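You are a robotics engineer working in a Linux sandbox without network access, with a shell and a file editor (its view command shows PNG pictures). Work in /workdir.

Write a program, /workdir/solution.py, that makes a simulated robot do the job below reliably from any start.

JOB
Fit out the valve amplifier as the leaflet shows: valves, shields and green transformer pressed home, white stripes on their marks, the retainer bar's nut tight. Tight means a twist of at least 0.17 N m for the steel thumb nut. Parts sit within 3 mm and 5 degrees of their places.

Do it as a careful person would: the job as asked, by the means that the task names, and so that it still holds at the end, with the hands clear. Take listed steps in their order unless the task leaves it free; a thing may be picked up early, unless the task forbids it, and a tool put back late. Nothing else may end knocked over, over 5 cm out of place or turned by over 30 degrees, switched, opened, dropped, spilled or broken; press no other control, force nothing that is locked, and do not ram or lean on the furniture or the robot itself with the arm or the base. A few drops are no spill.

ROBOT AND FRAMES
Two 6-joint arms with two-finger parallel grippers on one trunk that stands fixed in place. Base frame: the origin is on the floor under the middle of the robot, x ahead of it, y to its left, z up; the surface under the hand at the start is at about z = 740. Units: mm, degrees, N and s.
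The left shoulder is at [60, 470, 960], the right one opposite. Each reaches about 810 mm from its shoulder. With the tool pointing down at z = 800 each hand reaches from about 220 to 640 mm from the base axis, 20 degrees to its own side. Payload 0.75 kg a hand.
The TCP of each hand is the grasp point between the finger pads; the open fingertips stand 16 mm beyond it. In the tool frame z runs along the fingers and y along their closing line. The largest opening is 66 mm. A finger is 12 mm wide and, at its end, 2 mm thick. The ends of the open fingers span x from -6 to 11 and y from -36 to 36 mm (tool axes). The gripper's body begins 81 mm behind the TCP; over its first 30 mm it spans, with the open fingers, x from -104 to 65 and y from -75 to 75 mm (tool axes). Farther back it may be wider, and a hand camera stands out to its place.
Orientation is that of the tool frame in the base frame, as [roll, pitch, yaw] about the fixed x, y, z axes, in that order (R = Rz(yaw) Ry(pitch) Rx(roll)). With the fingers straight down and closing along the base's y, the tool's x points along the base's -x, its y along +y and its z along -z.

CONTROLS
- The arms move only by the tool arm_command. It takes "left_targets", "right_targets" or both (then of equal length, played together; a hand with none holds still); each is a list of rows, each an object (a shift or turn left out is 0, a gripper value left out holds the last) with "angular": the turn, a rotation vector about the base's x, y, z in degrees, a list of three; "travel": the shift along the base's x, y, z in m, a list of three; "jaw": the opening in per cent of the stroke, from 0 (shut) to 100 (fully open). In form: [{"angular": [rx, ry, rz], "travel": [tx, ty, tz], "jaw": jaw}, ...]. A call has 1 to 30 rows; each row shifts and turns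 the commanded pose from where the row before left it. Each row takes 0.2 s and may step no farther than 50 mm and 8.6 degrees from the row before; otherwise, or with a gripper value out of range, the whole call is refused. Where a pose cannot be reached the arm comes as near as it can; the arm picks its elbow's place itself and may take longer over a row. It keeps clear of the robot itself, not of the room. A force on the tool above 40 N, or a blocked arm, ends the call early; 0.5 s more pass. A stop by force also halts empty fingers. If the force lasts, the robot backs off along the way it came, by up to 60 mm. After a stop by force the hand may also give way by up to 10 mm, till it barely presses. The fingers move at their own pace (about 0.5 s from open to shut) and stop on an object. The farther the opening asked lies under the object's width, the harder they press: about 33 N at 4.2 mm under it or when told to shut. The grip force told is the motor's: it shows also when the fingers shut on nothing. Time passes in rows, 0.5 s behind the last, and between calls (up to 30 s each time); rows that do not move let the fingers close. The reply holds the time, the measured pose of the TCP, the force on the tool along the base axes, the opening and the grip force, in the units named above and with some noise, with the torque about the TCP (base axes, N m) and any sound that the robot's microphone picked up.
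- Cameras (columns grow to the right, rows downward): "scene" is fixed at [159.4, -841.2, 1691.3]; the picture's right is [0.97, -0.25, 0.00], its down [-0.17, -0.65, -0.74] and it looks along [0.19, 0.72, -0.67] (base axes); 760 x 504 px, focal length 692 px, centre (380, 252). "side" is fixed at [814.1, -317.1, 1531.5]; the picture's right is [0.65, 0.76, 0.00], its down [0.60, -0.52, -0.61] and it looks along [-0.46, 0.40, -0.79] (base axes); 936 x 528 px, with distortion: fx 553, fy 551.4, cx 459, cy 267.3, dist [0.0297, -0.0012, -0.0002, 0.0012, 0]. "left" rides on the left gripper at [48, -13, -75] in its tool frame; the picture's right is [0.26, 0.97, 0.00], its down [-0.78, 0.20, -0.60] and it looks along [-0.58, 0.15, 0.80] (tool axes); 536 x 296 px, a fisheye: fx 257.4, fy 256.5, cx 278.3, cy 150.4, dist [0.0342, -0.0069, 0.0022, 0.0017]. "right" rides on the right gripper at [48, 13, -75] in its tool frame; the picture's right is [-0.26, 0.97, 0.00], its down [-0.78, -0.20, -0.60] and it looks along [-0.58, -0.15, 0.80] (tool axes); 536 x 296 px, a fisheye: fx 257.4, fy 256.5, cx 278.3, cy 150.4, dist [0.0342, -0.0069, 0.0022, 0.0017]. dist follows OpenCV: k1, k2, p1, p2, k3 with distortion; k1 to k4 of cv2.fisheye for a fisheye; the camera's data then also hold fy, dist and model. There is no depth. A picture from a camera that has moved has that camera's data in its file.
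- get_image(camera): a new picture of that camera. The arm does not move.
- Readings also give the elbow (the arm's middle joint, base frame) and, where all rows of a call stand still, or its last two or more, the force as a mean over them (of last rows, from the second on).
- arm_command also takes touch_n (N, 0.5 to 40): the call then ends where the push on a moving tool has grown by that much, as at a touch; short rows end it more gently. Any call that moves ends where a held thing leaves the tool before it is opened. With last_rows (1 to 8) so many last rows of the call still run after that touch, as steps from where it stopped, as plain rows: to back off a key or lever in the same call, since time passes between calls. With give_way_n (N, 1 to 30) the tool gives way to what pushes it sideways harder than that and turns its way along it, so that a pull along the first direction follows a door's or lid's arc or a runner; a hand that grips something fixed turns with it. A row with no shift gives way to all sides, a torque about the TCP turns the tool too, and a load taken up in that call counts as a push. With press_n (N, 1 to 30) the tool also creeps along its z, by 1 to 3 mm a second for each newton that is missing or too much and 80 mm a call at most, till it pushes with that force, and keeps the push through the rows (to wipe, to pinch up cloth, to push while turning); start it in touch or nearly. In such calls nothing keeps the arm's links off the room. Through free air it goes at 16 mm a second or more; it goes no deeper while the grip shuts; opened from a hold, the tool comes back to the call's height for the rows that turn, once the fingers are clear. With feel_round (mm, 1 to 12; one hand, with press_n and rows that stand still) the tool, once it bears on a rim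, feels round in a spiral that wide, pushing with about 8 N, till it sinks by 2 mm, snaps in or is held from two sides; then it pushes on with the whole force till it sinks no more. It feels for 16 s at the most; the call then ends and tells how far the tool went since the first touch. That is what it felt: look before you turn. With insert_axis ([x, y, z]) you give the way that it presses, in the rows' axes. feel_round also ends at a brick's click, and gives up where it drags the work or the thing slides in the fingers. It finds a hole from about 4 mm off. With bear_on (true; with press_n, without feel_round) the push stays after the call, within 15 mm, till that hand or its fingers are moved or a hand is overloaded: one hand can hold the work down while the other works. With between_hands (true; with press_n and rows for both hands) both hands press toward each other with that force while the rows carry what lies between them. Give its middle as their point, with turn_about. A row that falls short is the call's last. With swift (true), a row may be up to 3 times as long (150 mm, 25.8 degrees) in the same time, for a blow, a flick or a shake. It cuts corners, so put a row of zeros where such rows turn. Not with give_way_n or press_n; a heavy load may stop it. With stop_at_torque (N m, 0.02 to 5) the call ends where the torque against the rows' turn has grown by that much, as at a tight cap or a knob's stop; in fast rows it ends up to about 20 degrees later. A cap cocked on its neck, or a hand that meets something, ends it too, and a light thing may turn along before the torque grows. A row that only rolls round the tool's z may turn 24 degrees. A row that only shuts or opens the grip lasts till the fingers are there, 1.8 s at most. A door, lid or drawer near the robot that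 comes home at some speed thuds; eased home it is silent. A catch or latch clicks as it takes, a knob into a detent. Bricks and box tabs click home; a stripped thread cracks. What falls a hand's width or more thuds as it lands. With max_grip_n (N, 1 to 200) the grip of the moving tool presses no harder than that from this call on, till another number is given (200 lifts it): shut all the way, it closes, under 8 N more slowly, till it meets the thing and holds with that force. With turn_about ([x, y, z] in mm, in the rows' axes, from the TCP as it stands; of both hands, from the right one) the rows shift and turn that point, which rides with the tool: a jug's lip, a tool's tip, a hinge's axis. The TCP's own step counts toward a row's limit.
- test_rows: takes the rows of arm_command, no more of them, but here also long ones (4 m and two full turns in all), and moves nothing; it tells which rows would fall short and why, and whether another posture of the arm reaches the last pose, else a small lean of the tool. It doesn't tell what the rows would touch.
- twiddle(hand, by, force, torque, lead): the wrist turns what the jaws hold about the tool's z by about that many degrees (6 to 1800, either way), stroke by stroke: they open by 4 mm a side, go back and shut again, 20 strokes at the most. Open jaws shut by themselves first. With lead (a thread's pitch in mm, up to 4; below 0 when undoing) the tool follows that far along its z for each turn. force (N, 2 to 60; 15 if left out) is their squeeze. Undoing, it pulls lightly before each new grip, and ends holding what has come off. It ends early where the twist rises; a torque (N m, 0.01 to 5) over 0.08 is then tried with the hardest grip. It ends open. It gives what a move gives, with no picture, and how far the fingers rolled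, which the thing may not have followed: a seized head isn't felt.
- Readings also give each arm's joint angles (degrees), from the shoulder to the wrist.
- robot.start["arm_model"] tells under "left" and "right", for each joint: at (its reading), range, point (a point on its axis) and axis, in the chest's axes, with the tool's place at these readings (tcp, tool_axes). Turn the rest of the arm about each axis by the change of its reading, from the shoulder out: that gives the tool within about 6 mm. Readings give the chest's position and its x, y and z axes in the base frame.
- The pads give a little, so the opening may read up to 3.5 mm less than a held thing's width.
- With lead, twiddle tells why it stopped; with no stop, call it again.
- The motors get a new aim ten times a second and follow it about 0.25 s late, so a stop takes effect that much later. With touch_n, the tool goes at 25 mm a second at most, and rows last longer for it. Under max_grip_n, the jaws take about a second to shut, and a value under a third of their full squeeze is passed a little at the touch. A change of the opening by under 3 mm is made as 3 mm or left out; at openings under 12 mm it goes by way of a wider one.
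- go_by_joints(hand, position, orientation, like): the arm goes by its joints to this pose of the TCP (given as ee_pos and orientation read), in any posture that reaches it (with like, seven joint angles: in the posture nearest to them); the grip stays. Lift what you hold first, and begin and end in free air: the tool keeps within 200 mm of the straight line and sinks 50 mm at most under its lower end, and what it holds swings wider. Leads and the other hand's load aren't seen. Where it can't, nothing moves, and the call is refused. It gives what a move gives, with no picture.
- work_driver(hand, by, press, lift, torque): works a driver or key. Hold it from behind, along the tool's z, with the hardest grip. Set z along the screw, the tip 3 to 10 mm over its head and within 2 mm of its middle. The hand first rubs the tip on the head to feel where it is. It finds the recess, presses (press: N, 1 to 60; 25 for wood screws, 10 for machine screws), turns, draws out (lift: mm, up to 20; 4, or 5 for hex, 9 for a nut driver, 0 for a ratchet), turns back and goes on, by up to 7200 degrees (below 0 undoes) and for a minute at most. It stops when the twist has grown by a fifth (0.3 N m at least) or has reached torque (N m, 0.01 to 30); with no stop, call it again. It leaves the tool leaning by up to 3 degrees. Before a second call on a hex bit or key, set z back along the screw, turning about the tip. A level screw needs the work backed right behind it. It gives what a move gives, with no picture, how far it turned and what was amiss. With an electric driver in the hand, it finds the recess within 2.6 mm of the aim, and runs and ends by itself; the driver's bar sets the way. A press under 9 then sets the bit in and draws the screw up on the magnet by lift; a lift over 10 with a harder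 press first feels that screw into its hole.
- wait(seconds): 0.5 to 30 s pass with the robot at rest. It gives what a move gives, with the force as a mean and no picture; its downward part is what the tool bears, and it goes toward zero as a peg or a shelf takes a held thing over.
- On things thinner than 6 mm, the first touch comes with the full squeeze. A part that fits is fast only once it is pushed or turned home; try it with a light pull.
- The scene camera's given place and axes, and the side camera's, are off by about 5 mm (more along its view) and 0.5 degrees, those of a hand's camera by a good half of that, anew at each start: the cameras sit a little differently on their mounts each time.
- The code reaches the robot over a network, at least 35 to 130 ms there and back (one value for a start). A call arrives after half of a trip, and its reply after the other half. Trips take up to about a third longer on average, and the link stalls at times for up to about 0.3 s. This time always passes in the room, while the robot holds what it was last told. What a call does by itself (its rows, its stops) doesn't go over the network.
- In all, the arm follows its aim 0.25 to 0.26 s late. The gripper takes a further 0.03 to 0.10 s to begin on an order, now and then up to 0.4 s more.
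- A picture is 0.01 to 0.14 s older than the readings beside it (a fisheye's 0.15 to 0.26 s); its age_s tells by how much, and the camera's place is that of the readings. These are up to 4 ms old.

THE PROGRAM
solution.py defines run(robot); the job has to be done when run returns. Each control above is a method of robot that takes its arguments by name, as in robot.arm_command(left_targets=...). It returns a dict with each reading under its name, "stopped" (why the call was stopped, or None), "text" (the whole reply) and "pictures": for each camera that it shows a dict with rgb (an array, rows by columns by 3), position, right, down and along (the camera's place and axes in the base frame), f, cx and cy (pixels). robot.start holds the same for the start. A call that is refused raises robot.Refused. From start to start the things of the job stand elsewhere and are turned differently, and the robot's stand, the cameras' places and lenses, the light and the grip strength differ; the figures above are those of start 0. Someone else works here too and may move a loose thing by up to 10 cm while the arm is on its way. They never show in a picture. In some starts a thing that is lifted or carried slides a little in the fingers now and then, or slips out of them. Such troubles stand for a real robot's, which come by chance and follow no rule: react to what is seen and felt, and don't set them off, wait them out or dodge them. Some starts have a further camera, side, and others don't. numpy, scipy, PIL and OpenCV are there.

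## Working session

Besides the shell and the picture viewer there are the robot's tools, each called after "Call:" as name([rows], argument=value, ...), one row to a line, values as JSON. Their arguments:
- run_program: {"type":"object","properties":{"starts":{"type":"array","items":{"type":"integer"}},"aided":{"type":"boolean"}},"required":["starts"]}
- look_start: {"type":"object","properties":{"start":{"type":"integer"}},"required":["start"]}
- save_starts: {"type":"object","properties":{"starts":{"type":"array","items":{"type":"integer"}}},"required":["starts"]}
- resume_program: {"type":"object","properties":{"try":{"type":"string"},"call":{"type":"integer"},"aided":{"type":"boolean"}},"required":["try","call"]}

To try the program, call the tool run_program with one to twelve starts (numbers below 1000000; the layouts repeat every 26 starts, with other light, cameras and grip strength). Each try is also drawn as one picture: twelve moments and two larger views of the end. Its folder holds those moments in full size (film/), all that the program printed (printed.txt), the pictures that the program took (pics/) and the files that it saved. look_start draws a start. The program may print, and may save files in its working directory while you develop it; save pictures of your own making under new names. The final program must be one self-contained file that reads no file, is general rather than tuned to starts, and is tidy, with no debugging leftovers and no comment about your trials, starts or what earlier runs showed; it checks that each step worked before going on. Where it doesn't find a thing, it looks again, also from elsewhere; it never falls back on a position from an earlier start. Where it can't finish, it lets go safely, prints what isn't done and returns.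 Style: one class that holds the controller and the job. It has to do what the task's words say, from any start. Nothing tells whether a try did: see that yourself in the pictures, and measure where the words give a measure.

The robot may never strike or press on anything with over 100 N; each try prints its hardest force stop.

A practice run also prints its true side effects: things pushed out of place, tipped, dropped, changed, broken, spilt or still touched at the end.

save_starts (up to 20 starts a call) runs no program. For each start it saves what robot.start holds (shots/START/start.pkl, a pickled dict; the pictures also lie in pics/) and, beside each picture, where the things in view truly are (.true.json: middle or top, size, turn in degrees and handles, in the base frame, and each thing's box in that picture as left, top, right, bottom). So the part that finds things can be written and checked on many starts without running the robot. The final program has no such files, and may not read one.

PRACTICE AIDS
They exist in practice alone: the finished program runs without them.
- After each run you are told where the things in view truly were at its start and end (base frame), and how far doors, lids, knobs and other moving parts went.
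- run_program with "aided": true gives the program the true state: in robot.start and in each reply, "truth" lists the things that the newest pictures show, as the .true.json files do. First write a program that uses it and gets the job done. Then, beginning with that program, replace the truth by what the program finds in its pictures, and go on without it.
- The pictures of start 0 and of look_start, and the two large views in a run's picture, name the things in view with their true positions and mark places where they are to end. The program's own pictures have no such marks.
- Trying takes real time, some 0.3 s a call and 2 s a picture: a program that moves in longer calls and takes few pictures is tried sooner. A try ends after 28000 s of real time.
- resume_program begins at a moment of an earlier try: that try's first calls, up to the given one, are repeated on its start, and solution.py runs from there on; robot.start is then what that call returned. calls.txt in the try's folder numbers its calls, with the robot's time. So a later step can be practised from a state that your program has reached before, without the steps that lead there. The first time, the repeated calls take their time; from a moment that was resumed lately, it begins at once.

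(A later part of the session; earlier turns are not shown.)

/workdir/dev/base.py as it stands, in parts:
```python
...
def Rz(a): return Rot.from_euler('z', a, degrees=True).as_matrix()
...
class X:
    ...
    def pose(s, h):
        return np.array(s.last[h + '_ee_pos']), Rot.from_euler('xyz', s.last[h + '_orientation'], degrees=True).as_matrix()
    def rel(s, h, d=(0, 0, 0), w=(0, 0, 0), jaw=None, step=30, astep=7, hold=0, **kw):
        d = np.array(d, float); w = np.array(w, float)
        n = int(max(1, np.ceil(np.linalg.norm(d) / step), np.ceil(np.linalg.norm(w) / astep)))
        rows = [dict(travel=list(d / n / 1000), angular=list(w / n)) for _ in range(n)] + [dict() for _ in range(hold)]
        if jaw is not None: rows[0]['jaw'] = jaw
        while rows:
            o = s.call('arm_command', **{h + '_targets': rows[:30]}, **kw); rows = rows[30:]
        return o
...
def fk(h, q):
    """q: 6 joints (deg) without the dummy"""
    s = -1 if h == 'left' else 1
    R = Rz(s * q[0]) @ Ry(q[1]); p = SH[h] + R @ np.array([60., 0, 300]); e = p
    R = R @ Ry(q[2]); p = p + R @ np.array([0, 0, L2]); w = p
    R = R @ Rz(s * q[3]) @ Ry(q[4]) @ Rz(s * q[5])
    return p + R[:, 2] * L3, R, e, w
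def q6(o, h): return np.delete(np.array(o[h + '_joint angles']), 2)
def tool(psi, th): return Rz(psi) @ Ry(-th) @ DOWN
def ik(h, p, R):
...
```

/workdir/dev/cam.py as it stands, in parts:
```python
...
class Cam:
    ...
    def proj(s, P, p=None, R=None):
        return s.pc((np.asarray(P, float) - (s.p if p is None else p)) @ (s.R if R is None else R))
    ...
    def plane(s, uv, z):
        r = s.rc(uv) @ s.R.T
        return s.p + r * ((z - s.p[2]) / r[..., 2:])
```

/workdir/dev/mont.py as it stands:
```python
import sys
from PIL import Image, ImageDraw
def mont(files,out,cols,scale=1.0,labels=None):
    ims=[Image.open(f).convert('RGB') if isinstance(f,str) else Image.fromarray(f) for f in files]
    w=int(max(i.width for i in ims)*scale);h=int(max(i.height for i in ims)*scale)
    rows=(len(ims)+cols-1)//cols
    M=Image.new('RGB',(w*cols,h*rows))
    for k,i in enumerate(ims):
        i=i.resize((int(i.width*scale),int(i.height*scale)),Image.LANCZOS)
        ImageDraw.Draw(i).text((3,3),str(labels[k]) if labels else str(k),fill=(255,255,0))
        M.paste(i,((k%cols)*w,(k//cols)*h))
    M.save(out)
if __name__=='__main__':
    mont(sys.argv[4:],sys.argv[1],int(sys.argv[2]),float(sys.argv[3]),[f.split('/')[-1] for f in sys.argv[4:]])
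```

```bash
cd /workdir; cat > dev/ba2.py <<'E'
import sys; sys.path.insert(0,'dev')
from base import *
from cam import Cam
from scipy.optimize import least_squares
V=pickle.load(open('dev/V.pkl','rb')); V=[v for v in V if len(v['obs'])>3]
A=np.array([461,57,0.]);RA=Rz(-93)
S0=np.array([[78,-44],[26,-44],[-26,-44],[-78,-44],[74,38],[0,38]],float)
def jac(h,q):
    p,R,_,_=fk(h,q); J=np.zeros((6,6))
    for i in range(6):
        d=np.zeros(6); d[i]=.01; p1,R1,_,_=fk(h,q+d); J[:3,i]=(p1-p)/1000/np.radians(.01); J[3:,i]=Rot.from_matrix(R1@R.T).as_rotvec()/np.radians(.01)
    return J
for v in V:
    J=jac(v['h'],v['q']); v['tau']=J.T@np.r_[v['o'][v['h']+'_force'],v['o'][v['h']+'_torque']]; v['g']=J[2]
def campose(v,e):
    h=v['h']; p0,R0,_,_=fk(h,v['q']); p1,R1,_,_=fk(h,v['q']+e[:6]+e[12:18]*(v['g']-np.array([0,-.55,-.35,0,-.05,0]))+e[18:24]*v['tau']/np.array([3,3,3,.3,.3,.3]))
    dR=R1@R0.T; c=v['c']
    p=p1+dR@(c.p-p0); R=dR@c.R
    return p+R@e[6:9],R@Rot.from_rotvec(e[9:12],degrees=True).as_matrix()
for pg,pt,free in((.001,.001,0),(5,.001,0),(5,1,0),(5,1,1)):
  def res(x):
    S=np.c_[S0+free*x[:12].reshape(6,2),x[12+np.array([0,1,1,1,0,0])]]; W=A+x[62:65]*[1,1,0]+S@(Rz(x[64])@RA).T; r=[]
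    for v in V:
        p,R=campose(v,x[14:38] if v['h']=='left' else x[38:62])
        for j,o in v['obs']: r+=list(v['c'].proj(W[j],p,R)-o[0])
    pr=np.array([3]*6+[3]*3+[.5]*3+[pg]*6+[pt]*6)
    return np.r_[np.array(r)/.2,x[14:38]/pr,x[38:62]/pr,x[:12]/5,x[62:65]/[1,1,.3]]
  x=least_squares(res,np.r_[np.zeros(12),800,800,np.zeros(51)],loss='soft_l1',x_scale='jac').x
  print(x[:12],x[12:14],x[62:]);print(x[14:38]);print(x[38:62]); r=res(x)[:-63]*.2; print(np.std(r),np.median(abs(r)),abs(r).max())
W=A+x[62:65]*[1,1,0]+np.c_[S0,x[12+np.array([0,1,1,1,0,0])]]@(Rz(x[64])@RA).T
rad={j:[] for j in range(6)}
for v in V:
    c=v['c']; e=x[14:38] if v['h']=='left' else x[38:62]; R0=c.R; p0=c.p; c.p,c.R=campose(v,e); v['cp']=(c.p,c.R)
    for j,o in v['obs']: rad[j].append([np.median(np.linalg.norm(c.plane(o[k],W[j,2])-W[j],axis=1)) for k in (1,2)])
    print(v['h'],(c.p-p0).round(1),Rot.from_matrix(c.R@R0.T).as_rotvec(degrees=True).round(1),v['tau'])
for j in rad: print(j,np.median(rad[j],0))
pickle.dump((V,A+x[62:65]*[1,1,0],Rz(x[64])@RA),open('dev/V2.pkl','wb'))
E
python3 dev/ba2.py
```

```text
[0. 0. 0. 0. 0. 0. 0. 0. 0. 0. 0. 0.] [800.35 800.93] [-1.62 -0.95  0.02]
[-1.12  0.08 -0.05  3.04  0.97  3.45 -0.98 -1.08 -6.74 -0.59  0.19  0.12 -0.   -0.   -0.   -0.   -0.    0.    0.   -0.   -0.   -0.    0.   -0.  ]
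[ 0.18  0.45 -0.07 -1.55  1.74 -0.4   1.23  3.13  2.89  0.02  0.15  0.09  0.    0.   -0.    0.    0.    0.    0.   -0.   -0.    0.   -0.    0.  ]
0.4617280162527907 0.1865827082511089 2.0280533670992043
[0. 0. 0. 0. 0. 0. 0. 0. 0. 0. 0. 0.] [799.18 799.73] [-1.6  -0.7   0.08]
[-1.14 -0.25  0.29  3.03  0.86  3.49 -1.05 -2.07 -4.55 -0.49  0.2   0.14 -0.   -0.65  0.43 -2.21 -1.88 -0.    0.   -0.   -0.   -0.    0.   -0.  ]
[ 0.2   1.08 -0.72 -1.56  2.   -0.45  0.64  3.5   1.11 -0.06  0.19  0.16  0.    1.65 -0.94  1.38  1.73 -0.    0.    0.   -0.    0.   -0.    0.  ]
0.45507388330766874 0.17075238855314012 2.1317121801739063
[0. 0. 0. 0. 0. 0. 0. 0. 0. 0. 0. 0.] [798.91 799.52] [-2.71 -0.43  0.16]
[-1.08 -0.46  0.56  3.03  0.8   3.64 -1.52 -2.35 -4.12 -0.45  0.26  0.18  0.   -1.04  1.61 -3.04 -2.99 -0.    0.02 -0.03 -0.   -0.    0.   -0.44]
[ 0.28  1.18 -0.76 -1.55  1.99 -0.47  0.48  3.6   0.32 -0.07  0.21  0.19  0.    1.64 -0.24  1.97  1.45 -0.    0.05  0.01 -0.    0.04 -0.    0.57]
0.45176690558021243 0.17664013483754104 2.0318863826572056
[ 1.74 -3.07 -0.16 -3.33 -0.02 -3.53 -0.04 -3.71 -0.55 -3.19 -0.4  -3.37] [800.72 801.11] [-0.9   0.02 -0.  ]
[-1.02 -0.43  0.61  3.06  0.83  3.79 -0.59 -1.08 -7.28 -0.5   0.11  0.08 -0.   -1.19  3.53 -1.39 -2.64 -0.    0.07 -0.01  0.    0.01  0.   -0.34]
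[ 0.45  0.55 -0.22 -1.57  1.82 -0.46  0.77  2.08  1.59 -0.17  0.16  0.11  0.    0.91 -0.43  1.24  1.93  0.    0.02  0.02 -0.02  0.03  0.    0.6 ]
0.21707440026108937 0.1086738919362702 0.9249005459623163
right [-1.4  0.2 -2.6] [-2.3  0.3  1.6] [ 0.95  1.45  4.64 -0.15  2.89 -0.04]
right [-2.2  0.3 -3.1] [-2.1  0.4  2.1] [-0.08  0.14 -4.13  0.24 -2.41 -0.04]
right [ 0.9 -1.  -2.9] [-2.5 -0.4  0.8] [-0.48  3.44  2.22  0.14  0.12  0.06]
right [ 0.4 -0.9 -2.9] [-2.5 -0.2  0.9] [-0.06  1.67  5.05 -0.03  3.41 -0.02]
right [ 0.9 -2.8 -3.3] [-2.6 -0.9  0.3] [-1.73  2.3   5.43  0.24  4.3  -0.01]
right [ 0.5 -2.1 -3.5] [-2.5 -0.6  0.4] [-0.19  2.55  4.59  0.27  3.42  0.02]
right [-2.6  0.8 -2.5] [-2.3  0.6  1.4] [ 1.87  2.74  5.56 -0.12  4.44 -0.01]
right [ 0.1 -0.9 -3. ] [-2.5 -0.2  0.9] [ 0.02 -0.41 -4.82  0.   -4.23  0.02]
right [-0.1 -0.7 -3.2] [-2.5 -0.3  1.2] [ 0.44  0.55 -3.56  0.03 -2.07  0.03]
right [-1.8  0.8 -2.7] [-2.1  0.7  2. ] [ 1.02  0.71  3.94 -0.32  2.27 -0.02]
right [ 1.8 -1.5 -2.5] [-2.5 -1.1  0.7] [-1.36  0.69  4.15  0.31  2.34  0.01]
right [-0.8  0.3 -2.7] [-2.4  0.2  0.9] [ 0.64  2.88  5.76 -0.11  3.95  0.02]
right [ 1.5 -1.8 -2.8] [-2.5 -1.   0.3] [-1.68  2.21  4.3   0.29  2.57  0.02]
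right [-1.7  0.6 -2.4] [-2.4  0.4  0.9] [0.71 0.4  2.04 0.19 2.06 0.06]
right [ 0.5 -1.6 -3.1] [-2.5 -0.5  0.9] [ 0.15 -0.76 -5.1  -0.2  -3.73  0.03]
right [-0.2 -0.8 -3.2] [-2.5 -0.2  1.4] [ 0.47  0.46 -4.14  0.07 -2.61 -0.01]
left [-9.1  7.4  5.3] [-2.4  3.2  4.8] [ 0.33  2.05  6.   -0.65  3.61  0.03]
left [-7.8  0.4  5.2] [-2.   2.8  5.5] [-1.05  0.91  3.81 -0.02  2.46 -0.01]
left [-6.1 -0.3  8.2] [-1.1  2.6  4.9] [0.21 2.6  6.49 0.09 4.26 0.05]
left [-4.3 -1.9  7.9] [-0.9  2.6  5. ] [ 0.29 -1.9  -5.32  0.03 -3.52 -0.04]
left [-10.2   3.4   5.8] [-2.4  3.3  5.6] [-0.06 -0.33 -4.95  0.1  -2.96 -0.01]
left [-6.2 -0.5  6.9] [-1.5  2.7  5.2] [-1.14  2.53  6.29 -0.06  3.98  0.01]
left [-9.9  5.9  5.5] [-2.6  3.5  5.1] [-0.4  -0.44 -4.78  0.32 -3.25 -0.02]
left [-8.2  2.2  2.5] [-2.5  3.   5.9] [-1.03 -0.59  0.51 -0.12  0.4   0.06]
left [-7.4  2.8  7.6] [-1.3  2.4  4.8] [ 0.12  3.41  6.81 -0.04  4.46  0.02]
left [-7.8  9.   4.9] [-2.2  3.3  5.3] [-0.22 -0.78 -5.27  0.49 -3.57 -0.  ]
left [-7.8  1.8  6.8] [-1.7  2.7  4.8] [-0.9   3.05  6.52 -0.05  4.3   0.01]
left [-7.1 -0.2  5.9] [-1.7  2.7  5.5] [-1.28  1.36  5.17  0.06  3.27 -0.  ]
left [-9.8  3.2  6.9] [-1.9  2.6  5.1] [ 0.23  3.28  3.02 -0.01  0.44  0.02]
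left [-6.7  0.1  7.9] [-1.3  2.5  4.8] [-0.51  2.9   6.34 -0.06  4.02 -0.01]
left [-8.4  2.7  7.2] [-1.6  2.5  4.8] [ 0.3  -1.54 -6.03  0.05 -4.22  0.03]
0 [11.14 17.49]
1 [ 7.86 11.76]
2 [ 7.94 11.9 ]
3 [ 7.99 11.86]
4 [11.04 17.51]
5 [11.35 17.14]
```

```bash
cd /workdir; cat > dev/ortho.py <<'E'
import sys; sys.path.insert(0,'dev')
from base import *
from cam import Cam
import cv2
from mont import mont
def slab(cams,O,U,Vv,ur,vr,res,grid=10,gamma=.8,red=np.median):
    uu,vv=np.meshgrid(np.arange(*ur,res),np.arange(vr[1],vr[0],-res)); P=O+uu[...,None]*U+vv[...,None]*Vv; ims=[]
    for c in cams:
        uv=c.proj(P).astype(np.float32); im=cv2.remap(c.rgb.astype(np.float32),uv[...,0],uv[...,1],cv2.INTER_CUBIC,borderValue=(np.nan,)*3)
        ims.append(im)
    im=np.nan_to_num(np.nanmedian(ims,0)) if len(ims)>1 else np.nan_to_num(ims[0])
    im=(255*np.clip(im/255,0,1)**gamma).astype(np.uint8).copy()
    for g in range(int(np.ceil(ur[0]/grid))*grid,ur[1],grid):
        x=int(round((g-ur[0])/res)); cv2.line(im,(x,0),(x,8),(0,255,255),1); cv2.putText(im,str(g),(x-8,20),0,.3,(0,255,255))
        for g2 in range(int(np.ceil(vr[0]/grid))*grid,vr[1],grid): cv2.circle(im,(x,int(round((vr[1]-g2)/res))),1,(0,255,255),-1)
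    for g in range(int(np.ceil(vr[0]/grid))*grid,vr[1],grid):
        y=int(round((vr[1]-g)/res)); cv2.line(im,(0,y),(8,y),(0,255,255),1); cv2.putText(im,str(g),(10,y+3),0,.3,(0,255,255))
    return im
def side(c,P,w,zr,res):
    d=P-c.p; U=np.array([d[1],-d[0],0]); U/=np.linalg.norm(U)
    return slab([c],np.array([P[0],P[1],0]),U,np.array([0,0,1.]),(-w,w),zr,res)
if __name__=='__main__':
    V,A,RA=pickle.load(open('dev/V2.pkl','rb')); cams=[v['c'] for v in V]
    a=slab(cams,A+[0,0,790],RA[:,0],RA[:,1],(-125,125),(-90,90),.25)
    b=[side(cams[i],A+RA@[36.7,34.7,0],25,(735,915),.25) for i in (0,1,4,8,12)]
    cv2.imwrite('dev/v1.png',np.vstack([a,np.hstack(b)])[...,::-1])
E
python3 dev/ortho.py 2>/dev/null
```

```text
(no output)
```

View /workdir/dev/v1.png

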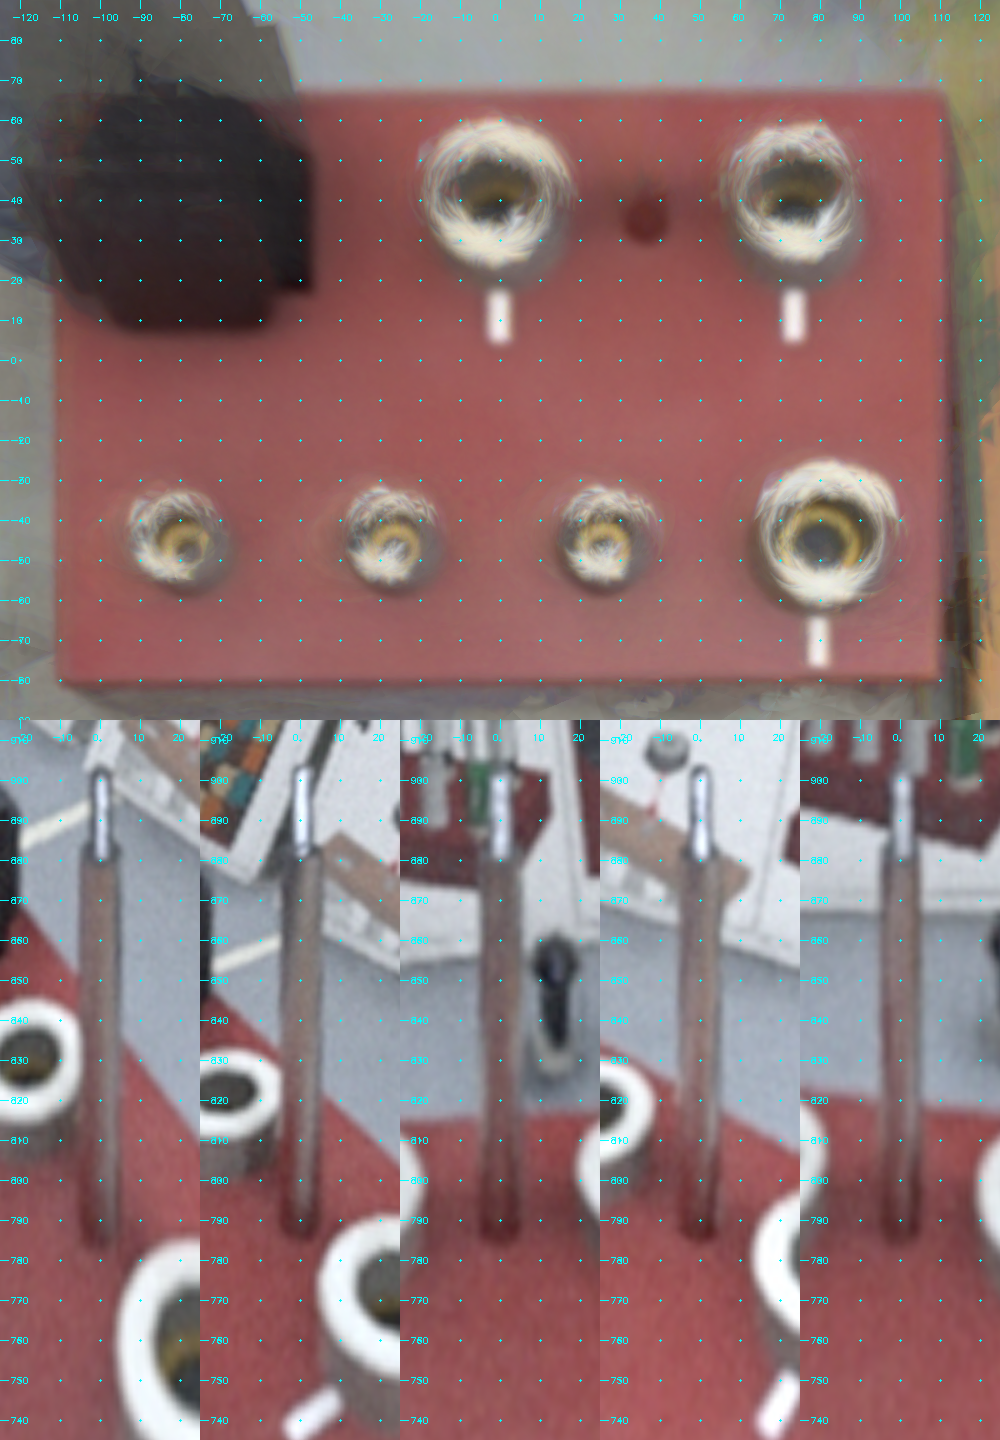

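```bash
cd /workdir; sed -e 's/^S0=.*/S0=np.array([[79.7,-40.5],[26,-40.5],[-26,-40.5],[-78,-40.5],[73.6,41.6],[-0.4,41.6]],float)/' -e 's/for pg,pt,free in .*/for pg,pt,free in ((.001,.001,0),(5,.001,0),(5,1,0)):/' dev/ba2.py > dev/ba3.py; python3 dev/ba3.py | head -12; cat > dev/sweep.py <<'E'
import sys; sys.path.insert(0,'dev')
from ortho import *
V,A,RA=pickle.load(open('dev/V2.pkl','rb')); cams=[v['c'] for v in V]
def sweep(name,C,w,zs):
    uu,vv=np.meshgrid(np.arange(-w,w,.7),np.arange(-w,w,.7)); sc=[]
    for z in zs:
        P=np.stack([C[0]+uu,C[1]+vv,0*uu+z],-1); ims=[]
        for c in cams:
            uv=c.proj(P).astype(np.float32)
            if uv.min()<2 or uv[...,0].max()>533 or uv[...,1].max()>293: continue
            im=cv2.remap(c.rgb.astype(np.float32).mean(2),uv[...,0],uv[...,1],cv2.INTER_CUBIC)
            if np.mean(im<40)>.25: continue
            ims.append(((im-im.mean())/im.std()).ravel())
        M=np.array(ims); sc.append(np.percentile((M@M.T/M.shape[1])[np.triu_indices(len(M),1)],[50,60,70,80,90]).mean())
    print(name,zs[np.argmax(sc)],max(sc),len(M))
sweep('mark',A+RA@[73.6,18,0],9,np.arange(780,800,.5))
sweep('mark',A+RA@[79.7,-64,0],9,np.arange(780,800,.5))
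sweep('shield',[309,85],11,np.arange(790,815,.5))
sweep('shield',[326,140],11,np.arange(790,815,.5))
sweep('rackhole',[543,-101],15,np.arange(750,775,.5))
sweep('rackhole',[468,-101],15,np.arange(750,775,.5))
sweep('green',[393,-161],17,np.arange(795,825,.5))
a=slab(cams,np.array([0,0,740.]),np.array([0,-1.,0]),np.array([1.,0,0]),(-300,300),(220,780),.6,grid=50)
cv2.imwrite('dev/v1.png',a[...,::-1])
E
python3 dev/sweep.py 2>/dev/null
```

```text
[0. 0. 0. 0. 0. 0. 0. 0. 0. 0. 0. 0.] [801.08 801.46] [-4.76 -0.63 -0.09]
[-1.14  0.08 -0.16  3.03  1.05  3.39 -0.39 -0.33 -7.35 -0.48  0.14  0.01  0.   -0.    0.   -0.   -0.    0.    0.    0.    0.   -0.    0.   -0.  ]
[ 0.19  0.22  0.08 -1.57  1.64 -0.48  1.14  1.63  3.37 -0.14  0.12  0.04 -0.    0.   -0.    0.   -0.    0.    0.    0.   -0.   -0.    0.    0.  ]
0.24459409450902722 0.12845162549170652 0.8371739919638799
[0. 0. 0. 0. 0. 0. 0. 0. 0. 0. 0. 0.] [800.52 800.91] [-4.96  0.18 -0.02]
[-1.19 -0.    0.02  3.04  0.99  3.45 -0.46 -0.22 -7.41 -0.47  0.14  0.05  0.   -0.09  2.08 -0.52 -2.01  0.    0.   -0.    0.    0.    0.   -0.  ]
[ 0.25  0.5  -0.29 -1.58  1.8  -0.5   0.89  1.28  3.01 -0.21  0.13  0.08  0.    0.87 -1.61  0.46  1.46 -0.    0.    0.   -0.   -0.   -0.    0.  ]
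0.2351534799147668 0.12552105974195626 0.8751753272127871
[0. 0. 0. 0. 0. 0. 0. 0. 0. 0. 0. 0.] [800.27 800.69] [-6.61  0.28  0.09]
[-1.08 -0.05  0.19  3.04  0.97  3.7  -0.68 -0.35 -8.08 -0.51  0.15  0.08  0.   -0.41  3.29 -0.73 -2.69  0.    0.06 -0.02  0.01  0.01 -0.   -0.24]
[ 0.36  0.34 -0.05 -1.56  1.72 -0.52  0.96  0.91  3.1  -0.2   0.12  0.07  0.    0.67 -1.39  0.43  2.1   0.   -0.    0.02 -0.02  0.01  0.    0.46]
0.22851810772650097 0.12096218106115941 0.8866685266361287
mark 799.5 0.8952097332477571 28
mark 799.5 0.818500225543976 15
shield 805.0 0.9135138154029846 8
shield 805.0 0.9736923885345459 8
rackhole 760.5 0.9850422811508178 20
rackhole 760.0 0.9848504757881165 18
green 810.5 0.8776917457580566 10
```

View /workdir/dev/v1.png

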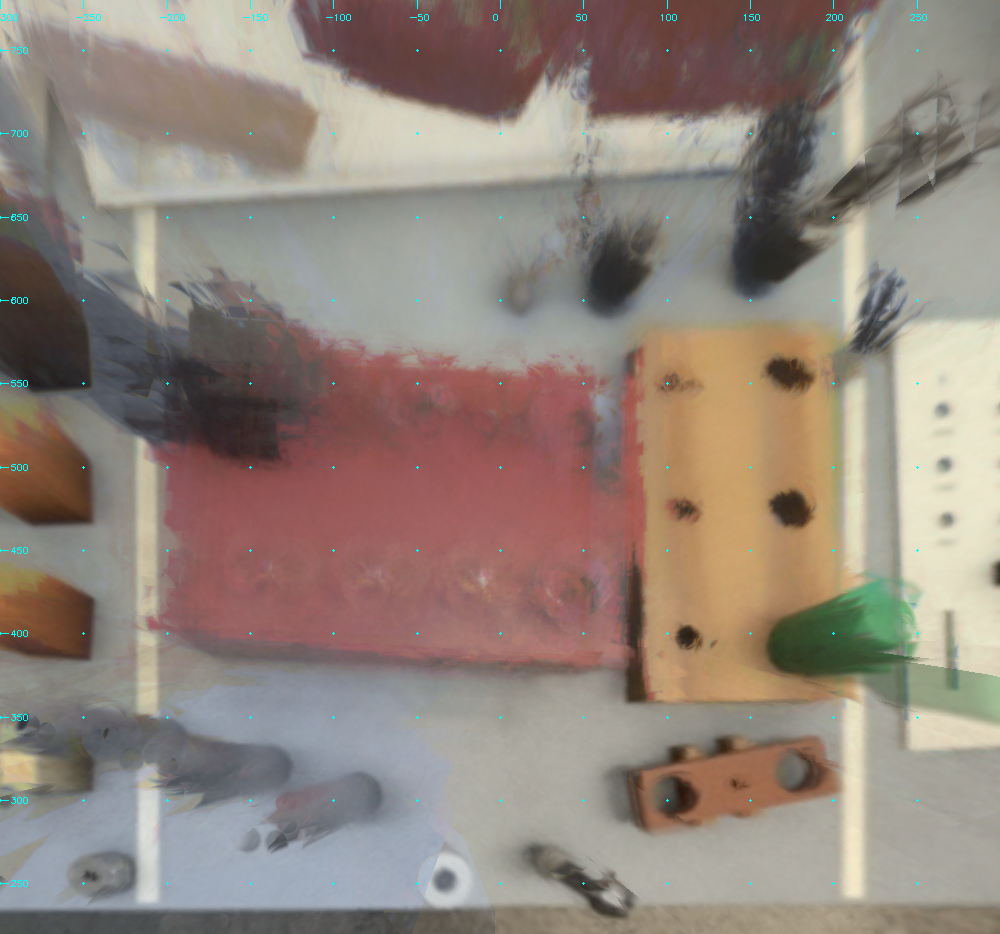

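```bash
cd /workdir; cat dev/base.py > solution.py; cat >> solution.py <<'E'
def run(robot):
    x = X(robot); rec = []
    try:
        h = 'right'
        cp, cR = x.pose(h)
        def goto(p, R, n=None, hold=0):
            nonlocal cp, cR
            d = p - cp; w = Rot.from_matrix(R @ cR.T).as_rotvec(degrees=True)
            o = x.rel(h, d, w, hold=hold, step=30 if n is None else np.linalg.norm(d) / n + 1e-6); cp, cR = p, R
            rec.append((ik(h, p, R)[0], o))
        rng = np.random.default_rng(1)
        for p, R in (((470, -150, 860), tool(50, 30)), ((330, -250, 860), tool(-20, 0))):
            goto(np.array(p, float) + [0, 0, 100], R); goto(np.array(p, float) + [0, 0, 50], R)
            q0 = ik(h, cp, cR)[0]
            amp = np.array([1.2, 2.4, 2.4, 2, 2, 2]); ph = np.array([0, 0, 8, 4, 12, 2])
            for k in range(44):
                u = (k + ph) % 32; tri = np.where(u < 16, u / 8 - 1, 3 - u / 8)
                goto(*fk(h, q0 + amp * tri)[:2])
            for k in range(24):
                goto(*fk(h, q0 + amp * rng.uniform(-1.3, 1.3, 6))[:2], hold=2 * (k % 2))
            goto(np.array(p, float) + [0, 0, 100], R)
    finally:
        pickle.dump(rec, open('rec.pkl', 'wb'))
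E
```

```text
(no output)
```

Call:
run_program(starts=[0,1])

```text
start 0: the program ran to its end; ended at 126 s after 142 calls; force stops 0; side effects: none; picture: runs/006_start0/film.png
truly, at the start (base frame, mm): valve amplifier middle [461.0, 57.0, 822.0], turned -93.0 degrees; retainer bar middle [317.0, -125.0, 756.0], turned -80.0 degrees; large valve middle [610.0, -66.0, 787.0], turned -35.0 degrees; large valve middle [622.0, -154.0, 787.0], turned 85.0 degrees; small valve middle [604.0, -13.0, 768.0], turned -164.0 degrees; small valve middle [271.0, -24.0, 768.0], turned -52.0 degrees; small valve middle [561.0, -206.0, 768.0], turned 65.0 degrees; green transformer middle [393.0, -161.0, 781.0], turned -65.0 degrees; valve shield middle [309.0, 85.0, 773.0], turned 87.0 degrees; valve shield middle [326.0, 140.0, 773.0], turned -177.0 degrees; valve shield middle [342.0, 202.0, 773.0], turned 31.0 degrees; steel thumb nut middle [263.0, 230.0, 747.0], turned -92.0 degrees; orange block middle [410.0, 263.0, 765.0], turned -94.0 degrees; short cream block middle [330.0, 263.0, 752.0], turned -90.0 degrees; wooden rest middle [317.0, -125.0, 746.0], turned 10.0 degrees; teal block middle [410.0, 337.0, 777.0], turned -98.0 degrees
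truly, at the end (base frame, mm): valve amplifier middle [461.0, 57.0, 822.0], turned -93.0 degrees; retainer bar middle [317.0, -125.0, 756.0], turned -80.0 degrees; large valve middle [610.0, -66.0, 787.0], turned -35.0 degrees; large valve middle [622.0, -154.0, 787.0], turned 85.0 degrees; small valve middle [604.0, -13.0, 768.0], turned -164.0 degrees; small valve middle [271.0, -24.0, 768.0], turned -52.0 degrees; small valve middle [561.0, -206.0, 768.0], turned 65.0 degrees; green transformer middle [393.0, -161.0, 781.0], turned -65.0 degrees; valve shield middle [309.0, 85.0, 773.0], turned 87.0 degrees; valve shield middle [326.0, 140.0, 773.0], turned -177.0 degrees; valve shield middle [342.0, 202.0, 773.0], turned 31.0 degrees; steel thumb nut middle [263.0, 230.0, 747.0], turned -92.0 degrees; wooden rest middle [317.0, -125.0, 746.0], turned 10.0 degrees; mixer faceplate middle [465.0, -325.0, 751.0], turned -88.0 degrees; valve rack middle [468.0, -131.0, 751.0], turned -90.0 degrees; orange block middle [410.0, 263.0, 765.0], turned -94.0 degrees

start 1: the program ran to its end; ended at 130 s after 142 calls; force stops 0; side effects: none; picture: runs/006_start1/film.png
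truly, at the start (base frame, mm): valve amplifier middle [495.0, 150.0, 822.0], turned 76.0 degrees; retainer bar middle [312.0, -110.0, 756.0], turned -100.0 degrees; large valve middle [468.0, -111.0, 798.0], turned -125.0 degrees; large valve middle [543.0, -111.0, 798.0], turned -40.0 degrees; small valve middle [356.0, 67.0, 768.0], turned 139.0 degrees; small valve middle [377.0, -154.0, 768.0], turned 110.0 degrees; small valve middle [555.0, 6.0, 751.0], turned -25.0 degrees; green transformer middle [614.0, -61.0, 770.0], turned 165.0 degrees; valve shield middle [304.0, 124.0, 773.0], turned -176.0 degrees; valve shield middle [309.0, 38.0, 773.0], turned -170.0 degrees; valve shield middle [304.0, 202.0, 773.0], turned -27.0 degrees; steel thumb nut middle [359.0, 255.0, 747.0], turned -136.0 degrees; orange block middle [410.0, 313.0, 765.0], turned -94.0 degrees; orange block middle [490.0, 313.0, 765.0], turned -88.0 degrees; tall brown block middle [490.0, 387.0, 790.0], turned -97.0 degrees; teal block middle [410.0, 387.0, 777.0], turned -98.0 degrees
truly, at the end (base frame, mm): valve amplifier middle [495.0, 150.0, 822.0], turned 76.0 degrees; retainer bar middle [312.0, -110.0, 756.0], turned -100.0 degrees; large valve middle [468.0, -111.0, 798.0], turned -125.0 degrees; large valve middle [543.0, -111.0, 798.0], turned -40.0 degrees; small valve middle [356.0, 67.0, 768.0], turned 139.0 degrees; small valve middle [377.0, -154.0, 768.0], turned 110.0 degrees; small valve middle [555.0, 6.0, 751.0], turned -25.0 degrees; green transformer middle [614.0, -61.0, 770.0], turned 165.0 degrees; valve shield middle [304.0, 124.0, 773.0], turned -176.0 degrees; valve shield middle [309.0, 38.0, 773.0], turned -170.0 degrees; valve shield middle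 [304.0, 202.0, 773.0], turned -27.0 degrees; steel thumb nut middle [359.0, 255.0, 747.0], turned -136.0 degrees; orange block middle [410.0, 313.0, 765.0], turned -94.0 degrees; wooden rest middle [312.0, -110.0, 746.0], turned -10.0 degrees; mixer faceplate middle [465.0, -275.0, 751.0], turned -88.0 degrees; orange block middle [490.0, 313.0, 765.0], turned -88.0 degrees
```

```bash
cd /workdir; ls runs; cat > dev/plot.py <<'E'
import numpy as np, cv2
def scat(series,w=420,h=300,title='',line=False):
    im=np.full((h,w,3),255,np.uint8); A=np.vstack([np.c_[s] for s in series]); lo,hi=A.min(0),A.max(0); hi=hi+1e-9
    cols=[(200,0,0),(0,130,0),(0,0,220),(0,150,150),(150,0,150),(0,0,0)]
    f=lambda p:(int(40+(p[0]-lo[0])/(hi[0]-lo[0])*(w-50)),int(h-25-(p[1]-lo[1])/(hi[1]-lo[1])*(h-45)))
    for t in np.linspace(0,1,5):
        v=lo+t*(hi-lo); x,y=f(v); cv2.line(im,(x,20),(x,h-25),(225,)*3); cv2.line(im,(40,y),(w-10,y),(225,)*3)
        cv2.putText(im,'%.3g'%v[0],(x-15,h-8),0,.35,0); cv2.putText(im,'%.3g'%v[1],(0,y),0,.35,0)
    for s,c in zip(series,cols*5):
        P=[f(p) for p in np.c_[s]]
        for i,p in enumerate(P):
            cv2.circle(im,p,2,c,-1)
            if line and i: cv2.line(im,P[i-1],p,c)
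    cv2.putText(im,title,(50,14),0,.45,0); return im
E
cat > dev/fr.py <<'E'
import sys,glob; sys.path.insert(0,'dev')
from base import *
from plot import *
def jac(h,q):
    p,R,_,_=fk(h,q); J=np.zeros((6,6))
    for i in range(6):
        d=np.zeros(6); d[i]=.01; p1,R1,_,_=fk(h,q+d); J[:3,i]=(p1-p)/1000/np.radians(.01); J[3:,i]=Rot.from_matrix(R1@R.T).as_rotvec()/np.radians(.01)
    return J
rows=[]
for f in sorted(glob.glob('runs/00[67]*/rec.pkl'))[:1]:
    rec=pickle.load(open(f,'rb')); qc=np.array([r[0] for r in rec]); qm=np.array([q6(r[1],'right') for r in rec])
    W=np.array([np.r_[r[1]['right_force'],r[1]['right_torque']] for r in rec]); tau=np.array([jac('right',q).T@w for q,w in zip(qm,W)])
    e=qm-qc
    rows.append(np.hstack([scat([(qc[s,j]-qc[s,j].mean(),e[s,j]) for s in (slice(2,46),slice(73,117))],300,260,f'j{j} err vs cmd',True) for j in range(6)]))
    dq=np.diff(qm,axis=0,prepend=qm[:1])
    rows.append(np.hstack([scat([(dq[s,j],e[s,j]) for s in (slice(46,70,2),slice(47,70,2),slice(117,141,2),slice(118,141,2))],300,260,f'j{j} err vs dq') for j in range(6)]))
    rows.append(np.hstack([scat([(e[s,j],tau[s,j]) for s in (slice(2,70),slice(73,141))],300,260,f'j{j} tau vs err') for j in range(6)]))
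    for s in (slice(2,70),slice(73,141)):
        E=np.c_[e[s],np.ones(len(e[s]))]; K=np.linalg.lstsq(E,tau[s],rcond=None)[0]; print(K.T,(E@K-tau[s]).std(0))
cv2.imwrite('dev/v1.png',np.vstack(rows))
E
python3 dev/fr.py
```

```text
002_start1
004_start0
005_start0
006_start0
006_start1
[[ 1.7  -0.07  0.53 -0.18  0.43 -0.56 -0.34]
 [ 0.3   1.71  3.16  0.15  1.09  0.66 -0.67]
 [ 0.46 -0.04  6.24 -0.15  3.57  0.51 -1.92]
 [ 0.32 -0.01 -0.23  0.25 -0.17  0.1   0.02]
 [ 0.33 -0.5   3.01 -0.05  2.19  0.03 -1.46]
 [-0.01  0.01  0.05  0.22 -0.03  0.2  -0.03]] [0.3  0.51 1.03 0.08 0.46 0.05]
[[ 0.97  0.03 -0.15  0.14 -0.18 -0.26  0.08]
 [ 0.38  0.98  2.17 -0.13  0.78 -0.17 -0.46]
 [ 1.2  -0.81  5.1  -0.28  2.56 -0.4  -2.88]
 [ 0.59  0.01 -0.05  0.49 -0.02  0.    0.1 ]
 [ 0.53 -1.05  2.46 -0.17  1.83 -0.04 -1.82]
 [ 0.06 -0.01  0.01  0.2   0.01  0.07  0.03]] [0.24 0.36 1.01 0.11 0.49 0.03]
```

View /workdir/dev/v1.png

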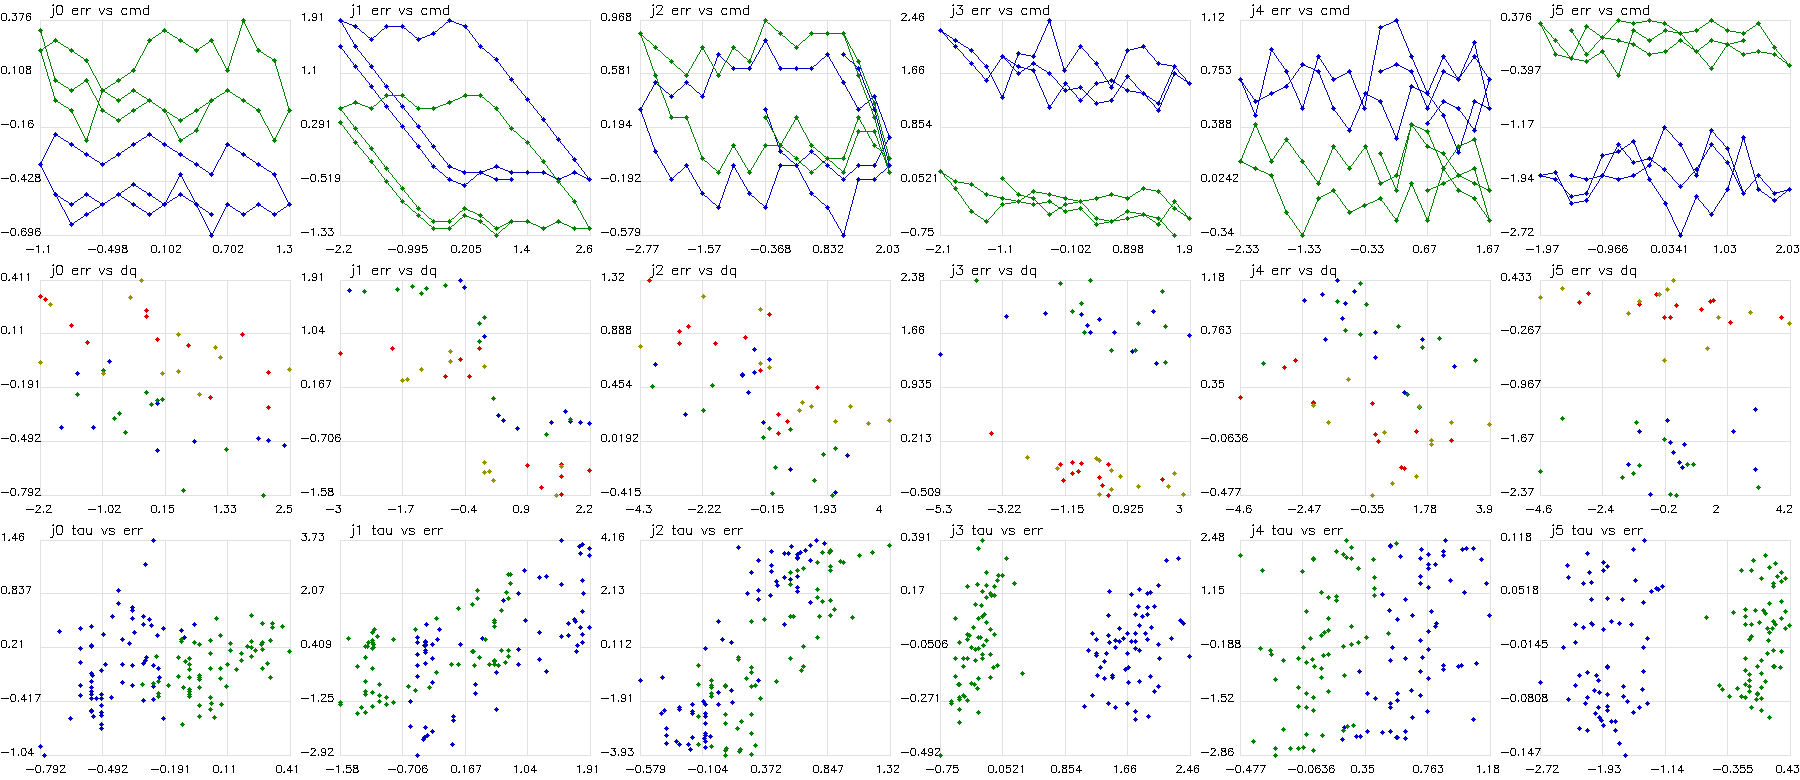

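```bash
cd /workdir; cat > dev/fr2.py <<'E'
import sys,glob; sys.path.insert(0,'dev')
from base import *
def jac(h,q):
    p,R,_,_=fk(h,q); J=np.zeros((6,6)); Jw=np.zeros((3,3)); w=fk(h,q)[3]
    for i in range(6):
        d=np.zeros(6); d[i]=.01; p1,R1,_,w1=fk(h,q+d); J[:3,i]=(p1-p)/1000/np.radians(.01); J[3:,i]=Rot.from_matrix(R1@R.T).as_rotvec()/np.radians(.01)
        if i<3: Jw[:,i]=(w1-w)/1000/np.radians(.01)
    return J,Jw
for f in sorted(glob.glob('runs/006*/rec.pkl')):
    rec=pickle.load(open(f,'rb')); qc=np.array([r[0] for r in rec]); qm=np.array([q6(r[1],'right') for r in rec])
    print('wall',np.mean([r[1]['wall'] for r in rec]))
    W=np.array([np.r_[r[1]['right_force'],r[1]['right_torque']] for r in rec]); e=qm-qc
    if 'start0' in f:
        for i in range(75,92): print((qc[i]-qc[i-1]).round(2),(qm[i]-qm[i-1]).round(1),np.round(np.array(rec[i][1]['right_ee_pos'])-fk('right',qc[i])[0],1))
    for s in (slice(2,70),slice(73,141)):
        E=np.c_[e[s],np.ones(len(e[s]))]; K=np.linalg.lstsq(E,W[s],rcond=None)[0]; print(K.T,(E@K-W[s]).std(0))
        J,Jw=jac('right',qm[s].mean(0)); print('Jw^T F',Jw.T@K.T[:3]); print('wrist',J[3:,3:].T@K.T[3:])
E
python3 dev/fr2.py
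```

```text
wall 0.8213137640079982
[0.15 0.3  0.3  0.25 0.25 0.25] [0.1 0.  0.2 0.2 0.3 0.5] [-0.2 -0.4  1.5]
[0.15 0.3  0.3  0.25 0.25 0.25] [0.2 0.  0.2 0.  0.2 0.2] [ 0.9 -0.6  3.7]
[0.15 0.3  0.3  0.25 0.25 0.25] [0.  0.  0.4 0.4 0.2 0.2] [ 1.6 -0.9  5.2]
[ 0.15  0.3   0.3   0.25 -0.25  0.25] [0.1 0.1 0.2 0.3 0.1 0.1] [ 1.4 -1.4  6.9]
[ 0.15  0.3   0.3   0.25 -0.25  0.25] [ 0.2  0.1  0.6  0.  -0.3  0.3] [ 0.4 -2.3  6.7]
[ 0.15  0.3   0.3   0.25 -0.25  0.25] [ 0.2  0.3  0.3  0.2 -0.4  0.4] [ 0.7 -1.6  6.9]
[ 0.15  0.3   0.3   0.25 -0.25  0.25] [0.1 0.5 0.  0.3 0.  0.1] [ 1.3 -1.6  6.8]
[ 0.15  0.3  -0.3   0.25 -0.25  0.25] [ 0.1  0.2  0.1  0.3 -0.2  0.4] [-0.4 -3.4  5.1]
[ 0.15  0.3  -0.3   0.25 -0.25  0.25] [ 0.2  0.1  0.   0.1 -0.6  0.2] [-1.  -3.4  5. ]
[ 0.15  0.3  -0.3   0.25 -0.25  0.25] [ 0.2  0.5  0.   0.6 -0.3  0.1] [-3.2 -3.9  3.2]
[ 0.15  0.3  -0.3   0.25 -0.25  0.25] [ 0.2  0.3 -0.3  0.   0.   0.3] [-3.2 -4.6  2.9]
[ 0.15  0.3  -0.3  -0.25 -0.25  0.25] [ 0.1  0.2 -0.3 -0.1 -0.4  0.2] [-3.  -4.3  3.6]
[ 0.15  0.3  -0.3  -0.25 -0.25  0.25] [ 0.1  0.4 -0.4  0.  -0.1  0.1] [-3.3 -3.9  3.5]
[ 0.15  0.3  -0.3  -0.25 -0.25 -0.25] [ 0.   0.2 -0.2 -0.2 -0.5  0. ] [-2.9 -3.8  3.8]
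[ 0.15  0.3  -0.3  -0.25 -0.25 -0.25] [ 0.3  0.3 -0.2 -0.4 -0.1  0.1] [-3.5 -4.2  3.4]
[-0.15 -0.3  -0.3  -0.25 -0.25 -0.25] [ 0.1  0.1 -0.6 -0.2 -0.1 -0.4] [-3.9 -2.7  2.4]
[-0.15 -0.3  -0.3  -0.25 -0.25 -0.25] [-0.1  0.  -0.2 -0.3 -0.4 -0.2] [-4.5 -2.7  0.2]
[[ -2.69   3.43 -11.94   0.96  -8.01   0.29   3.81]
 [  2.28   2.54  -8.09   0.67  -5.31  -0.7    2.37]
 [ -0.44  -3.97  -4.3   -0.2   -0.21  -1.49  -0.34]
 [  0.     0.05   0.     0.1   -0.24   0.2    0.31]
 [ -0.03  -0.08   0.12   0.22   0.37   0.01  -0.63]
 [  0.    -0.03  -0.01  -0.12   0.12  -0.16  -0.13]] [2.38 1.52 1.01 0.11 0.14 0.06]
Jw^T F [[ 1.44  0.06  0.06  0.    0.08 -0.31 -0.09]
 [ 0.08  2.18  0.11  0.22 -1.05  0.61  0.67]
 [ 0.25  0.44  3.2  -0.12  1.43  0.41 -0.55]]
wrist [[-0.01  0.01  0.07  0.24 -0.04  0.22 -0.02]
 [-0.03 -0.1   0.1   0.12  0.46 -0.12 -0.71]
 [-0.01  0.01  0.05  0.22 -0.03  0.2  -0.03]]
[[-4.06  3.89 -8.37 -0.15 -4.37  0.89  6.17]
 [ 0.06  3.29 -7.25  1.   -4.04  0.35  5.28]
 [-0.84 -3.59 -4.02  0.1   0.58  0.66 -0.25]
 [ 0.13  0.02 -0.14  0.21 -0.37 -0.06  0.16]
 [-0.02 -0.03  0.2   0.12  0.53  0.13 -0.13]
 [-0.06  0.01 -0.01 -0.19 -0.01 -0.07 -0.03]] [2.03 1.78 1.14 0.12 0.15 0.03]
Jw^T F [[ 0.9   0.03 -0.12  0.3  -0.13 -0.1   0.07]
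 [-0.18  2.01 -0.29  0.04 -1.1  -0.09  1.32]
 [ 0.67  0.22  2.64 -0.1   0.7  -0.3  -1.1 ]]
wrist [[ 0.1  -0.    0.02  0.3   0.04  0.07  0.05]
 [-0.1  -0.03  0.24 -0.04  0.64  0.14 -0.21]
 [ 0.06 -0.01  0.01  0.19  0.01  0.07  0.03]]
wall 0.8361556664319105
[[ -7.36   3.07 -10.89   0.4   -9.15  -0.77   5.46]
 [ -2.82   2.33  -7.55  -0.2   -6.51  -1.62   3.94]
 [ -0.78  -4.1   -4.26   0.89  -1.12  -0.24  -1.1 ]
 [  0.11   0.05  -0.01   0.04  -0.07   0.07   0.23]
 [ -0.13  -0.08   0.09   0.16   0.25   0.07  -0.59]
 [ -0.04  -0.03   0.    -0.07   0.03  -0.09  -0.08]] [3.08 1.98 1.14 0.11 0.16 0.06]
Jw^T F [[ 0.78  0.08 -0.03 -0.16 -0.08 -0.38  0.07]
 [-0.59  2.2   0.2  -0.35 -0.88 -0.09  1.27]
 [ 1.29  0.54  3.01 -0.26  1.89  0.28 -0.66]]
wrist [[ 0.04  0.01  0.04  0.14  0.06  0.13 -0.09]
 [-0.17 -0.09  0.09  0.1   0.25  0.01 -0.63]
 [ 0.02  0.01  0.03  0.14  0.05  0.13 -0.09]]
[[ 1.32  2.37 -9.69 -1.4  -4.87  0.18  9.92]
 [ 2.87  2.33 -7.9  -0.91 -3.28 -0.51  8.28]
 [ 0.7  -3.95 -4.74 -0.17  0.38  0.14 -1.61]
 [ 0.03  0.05 -0.1   0.12 -0.32  0.02  0.17]
 [ 0.05 -0.03  0.14  0.11  0.5   0.13 -0.2 ]
 [ 0.02 -0.01 -0.   -0.15 -0.03 -0.11 -0.01]] [2.28 1.91 1.12 0.1  0.13 0.03]
Jw^T F [[ 0.48  0.11 -0.02  0.06  0.18 -0.18  0.07]
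 [ 0.2   1.87 -0.3  -0.2  -1.03 -0.07  2.55]
 [-0.58  0.58  3.02  0.28  0.72 -0.01 -1.4 ]]
wrist [[ 0.04  0.03  0.01  0.22  0.07  0.14  0.01]
 [ 0.02 -0.06  0.17  0.01  0.59  0.09 -0.26]
 [-0.02  0.01  0.    0.15  0.03  0.11  0.01]]
```

```bash
cd /workdir; cat > dev/fr3.py <<'E'
import sys,glob; sys.path.insert(0,'dev')
from base import *
from scipy.optimize import least_squares
for f in sorted(glob.glob('runs/006*/rec.pkl')):
    rec=pickle.load(open(f,'rb')); qc=np.array([r[0] for r in rec])
    qm=np.array([ik('right',np.array(r[1]['right_ee_pos']),Rot.from_euler('xyz',r[1]['right_orientation'],degrees=True).as_matrix())[0] for r in rec])
    for s in (slice(2,70),slice(73,141)):
        out=[]
        for j in range(6):
            c=qc[s,j]; m=qm[s,j]
            def res(x): return np.clip(m[:-1],c[1:]+x[0]-x[1],c[1:]+x[0]+x[1])-m[1:]
            x=least_squares(res,[np.mean(m-c),.1]); out.append((*x.x,x.fun.std(),x.fun[43::2].std(),x.fun[44::2].std()))
        print(f); print(np.array(out).T)
E
python3 dev/fr3.py
```

```text
runs/006_start0/rec.pkl
[[-0.42  0.55  0.32  1.78  0.65 -1.82]
 [ 0.14  1.11  0.38  0.21  0.14  0.09]
 [ 0.09  0.08  0.16  0.28  0.19  0.34]
 [ 0.1   0.1   0.17  0.28  0.2   0.35]
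 [ 0.14  0.1   0.16  0.32  0.22  0.31]]
runs/006_start0/rec.pkl
[[ 0.07 -0.41  0.56 -0.3   0.07  0.16]
 [ 0.14  0.91  0.36  0.15  0.16  0.15]
 [ 0.11  0.14  0.15  0.13  0.15  0.17]
 [ 0.14  0.18  0.17  0.17  0.14  0.14]
 [ 0.16  0.18  0.14  0.11  0.21  0.21]]
runs/006_start1/rec.pkl
[[-0.69  0.21  0.26  2.49  1.31 -2.48]
 [ 0.13  1.09  0.46  0.15  0.15  0.15]
 [ 0.11  0.12  0.23  0.26  0.25  0.36]
 [ 0.11  0.16  0.32  0.31  0.3   0.38]
 [ 0.11  0.15  0.19  0.28  0.34  0.43]]
runs/006_start1/rec.pkl
[[-0.08 -1.01  0.7  -0.08  0.22  0.04]
 [ 0.11  0.96  0.46  0.11  0.23  0.12]
 [ 0.14  0.19  0.17  0.16  0.16  0.23]
 [ 0.18  0.24  0.21  0.16  0.15  0.25]
 [ 0.17  0.25  0.18  0.15  0.15  0.23]]
```

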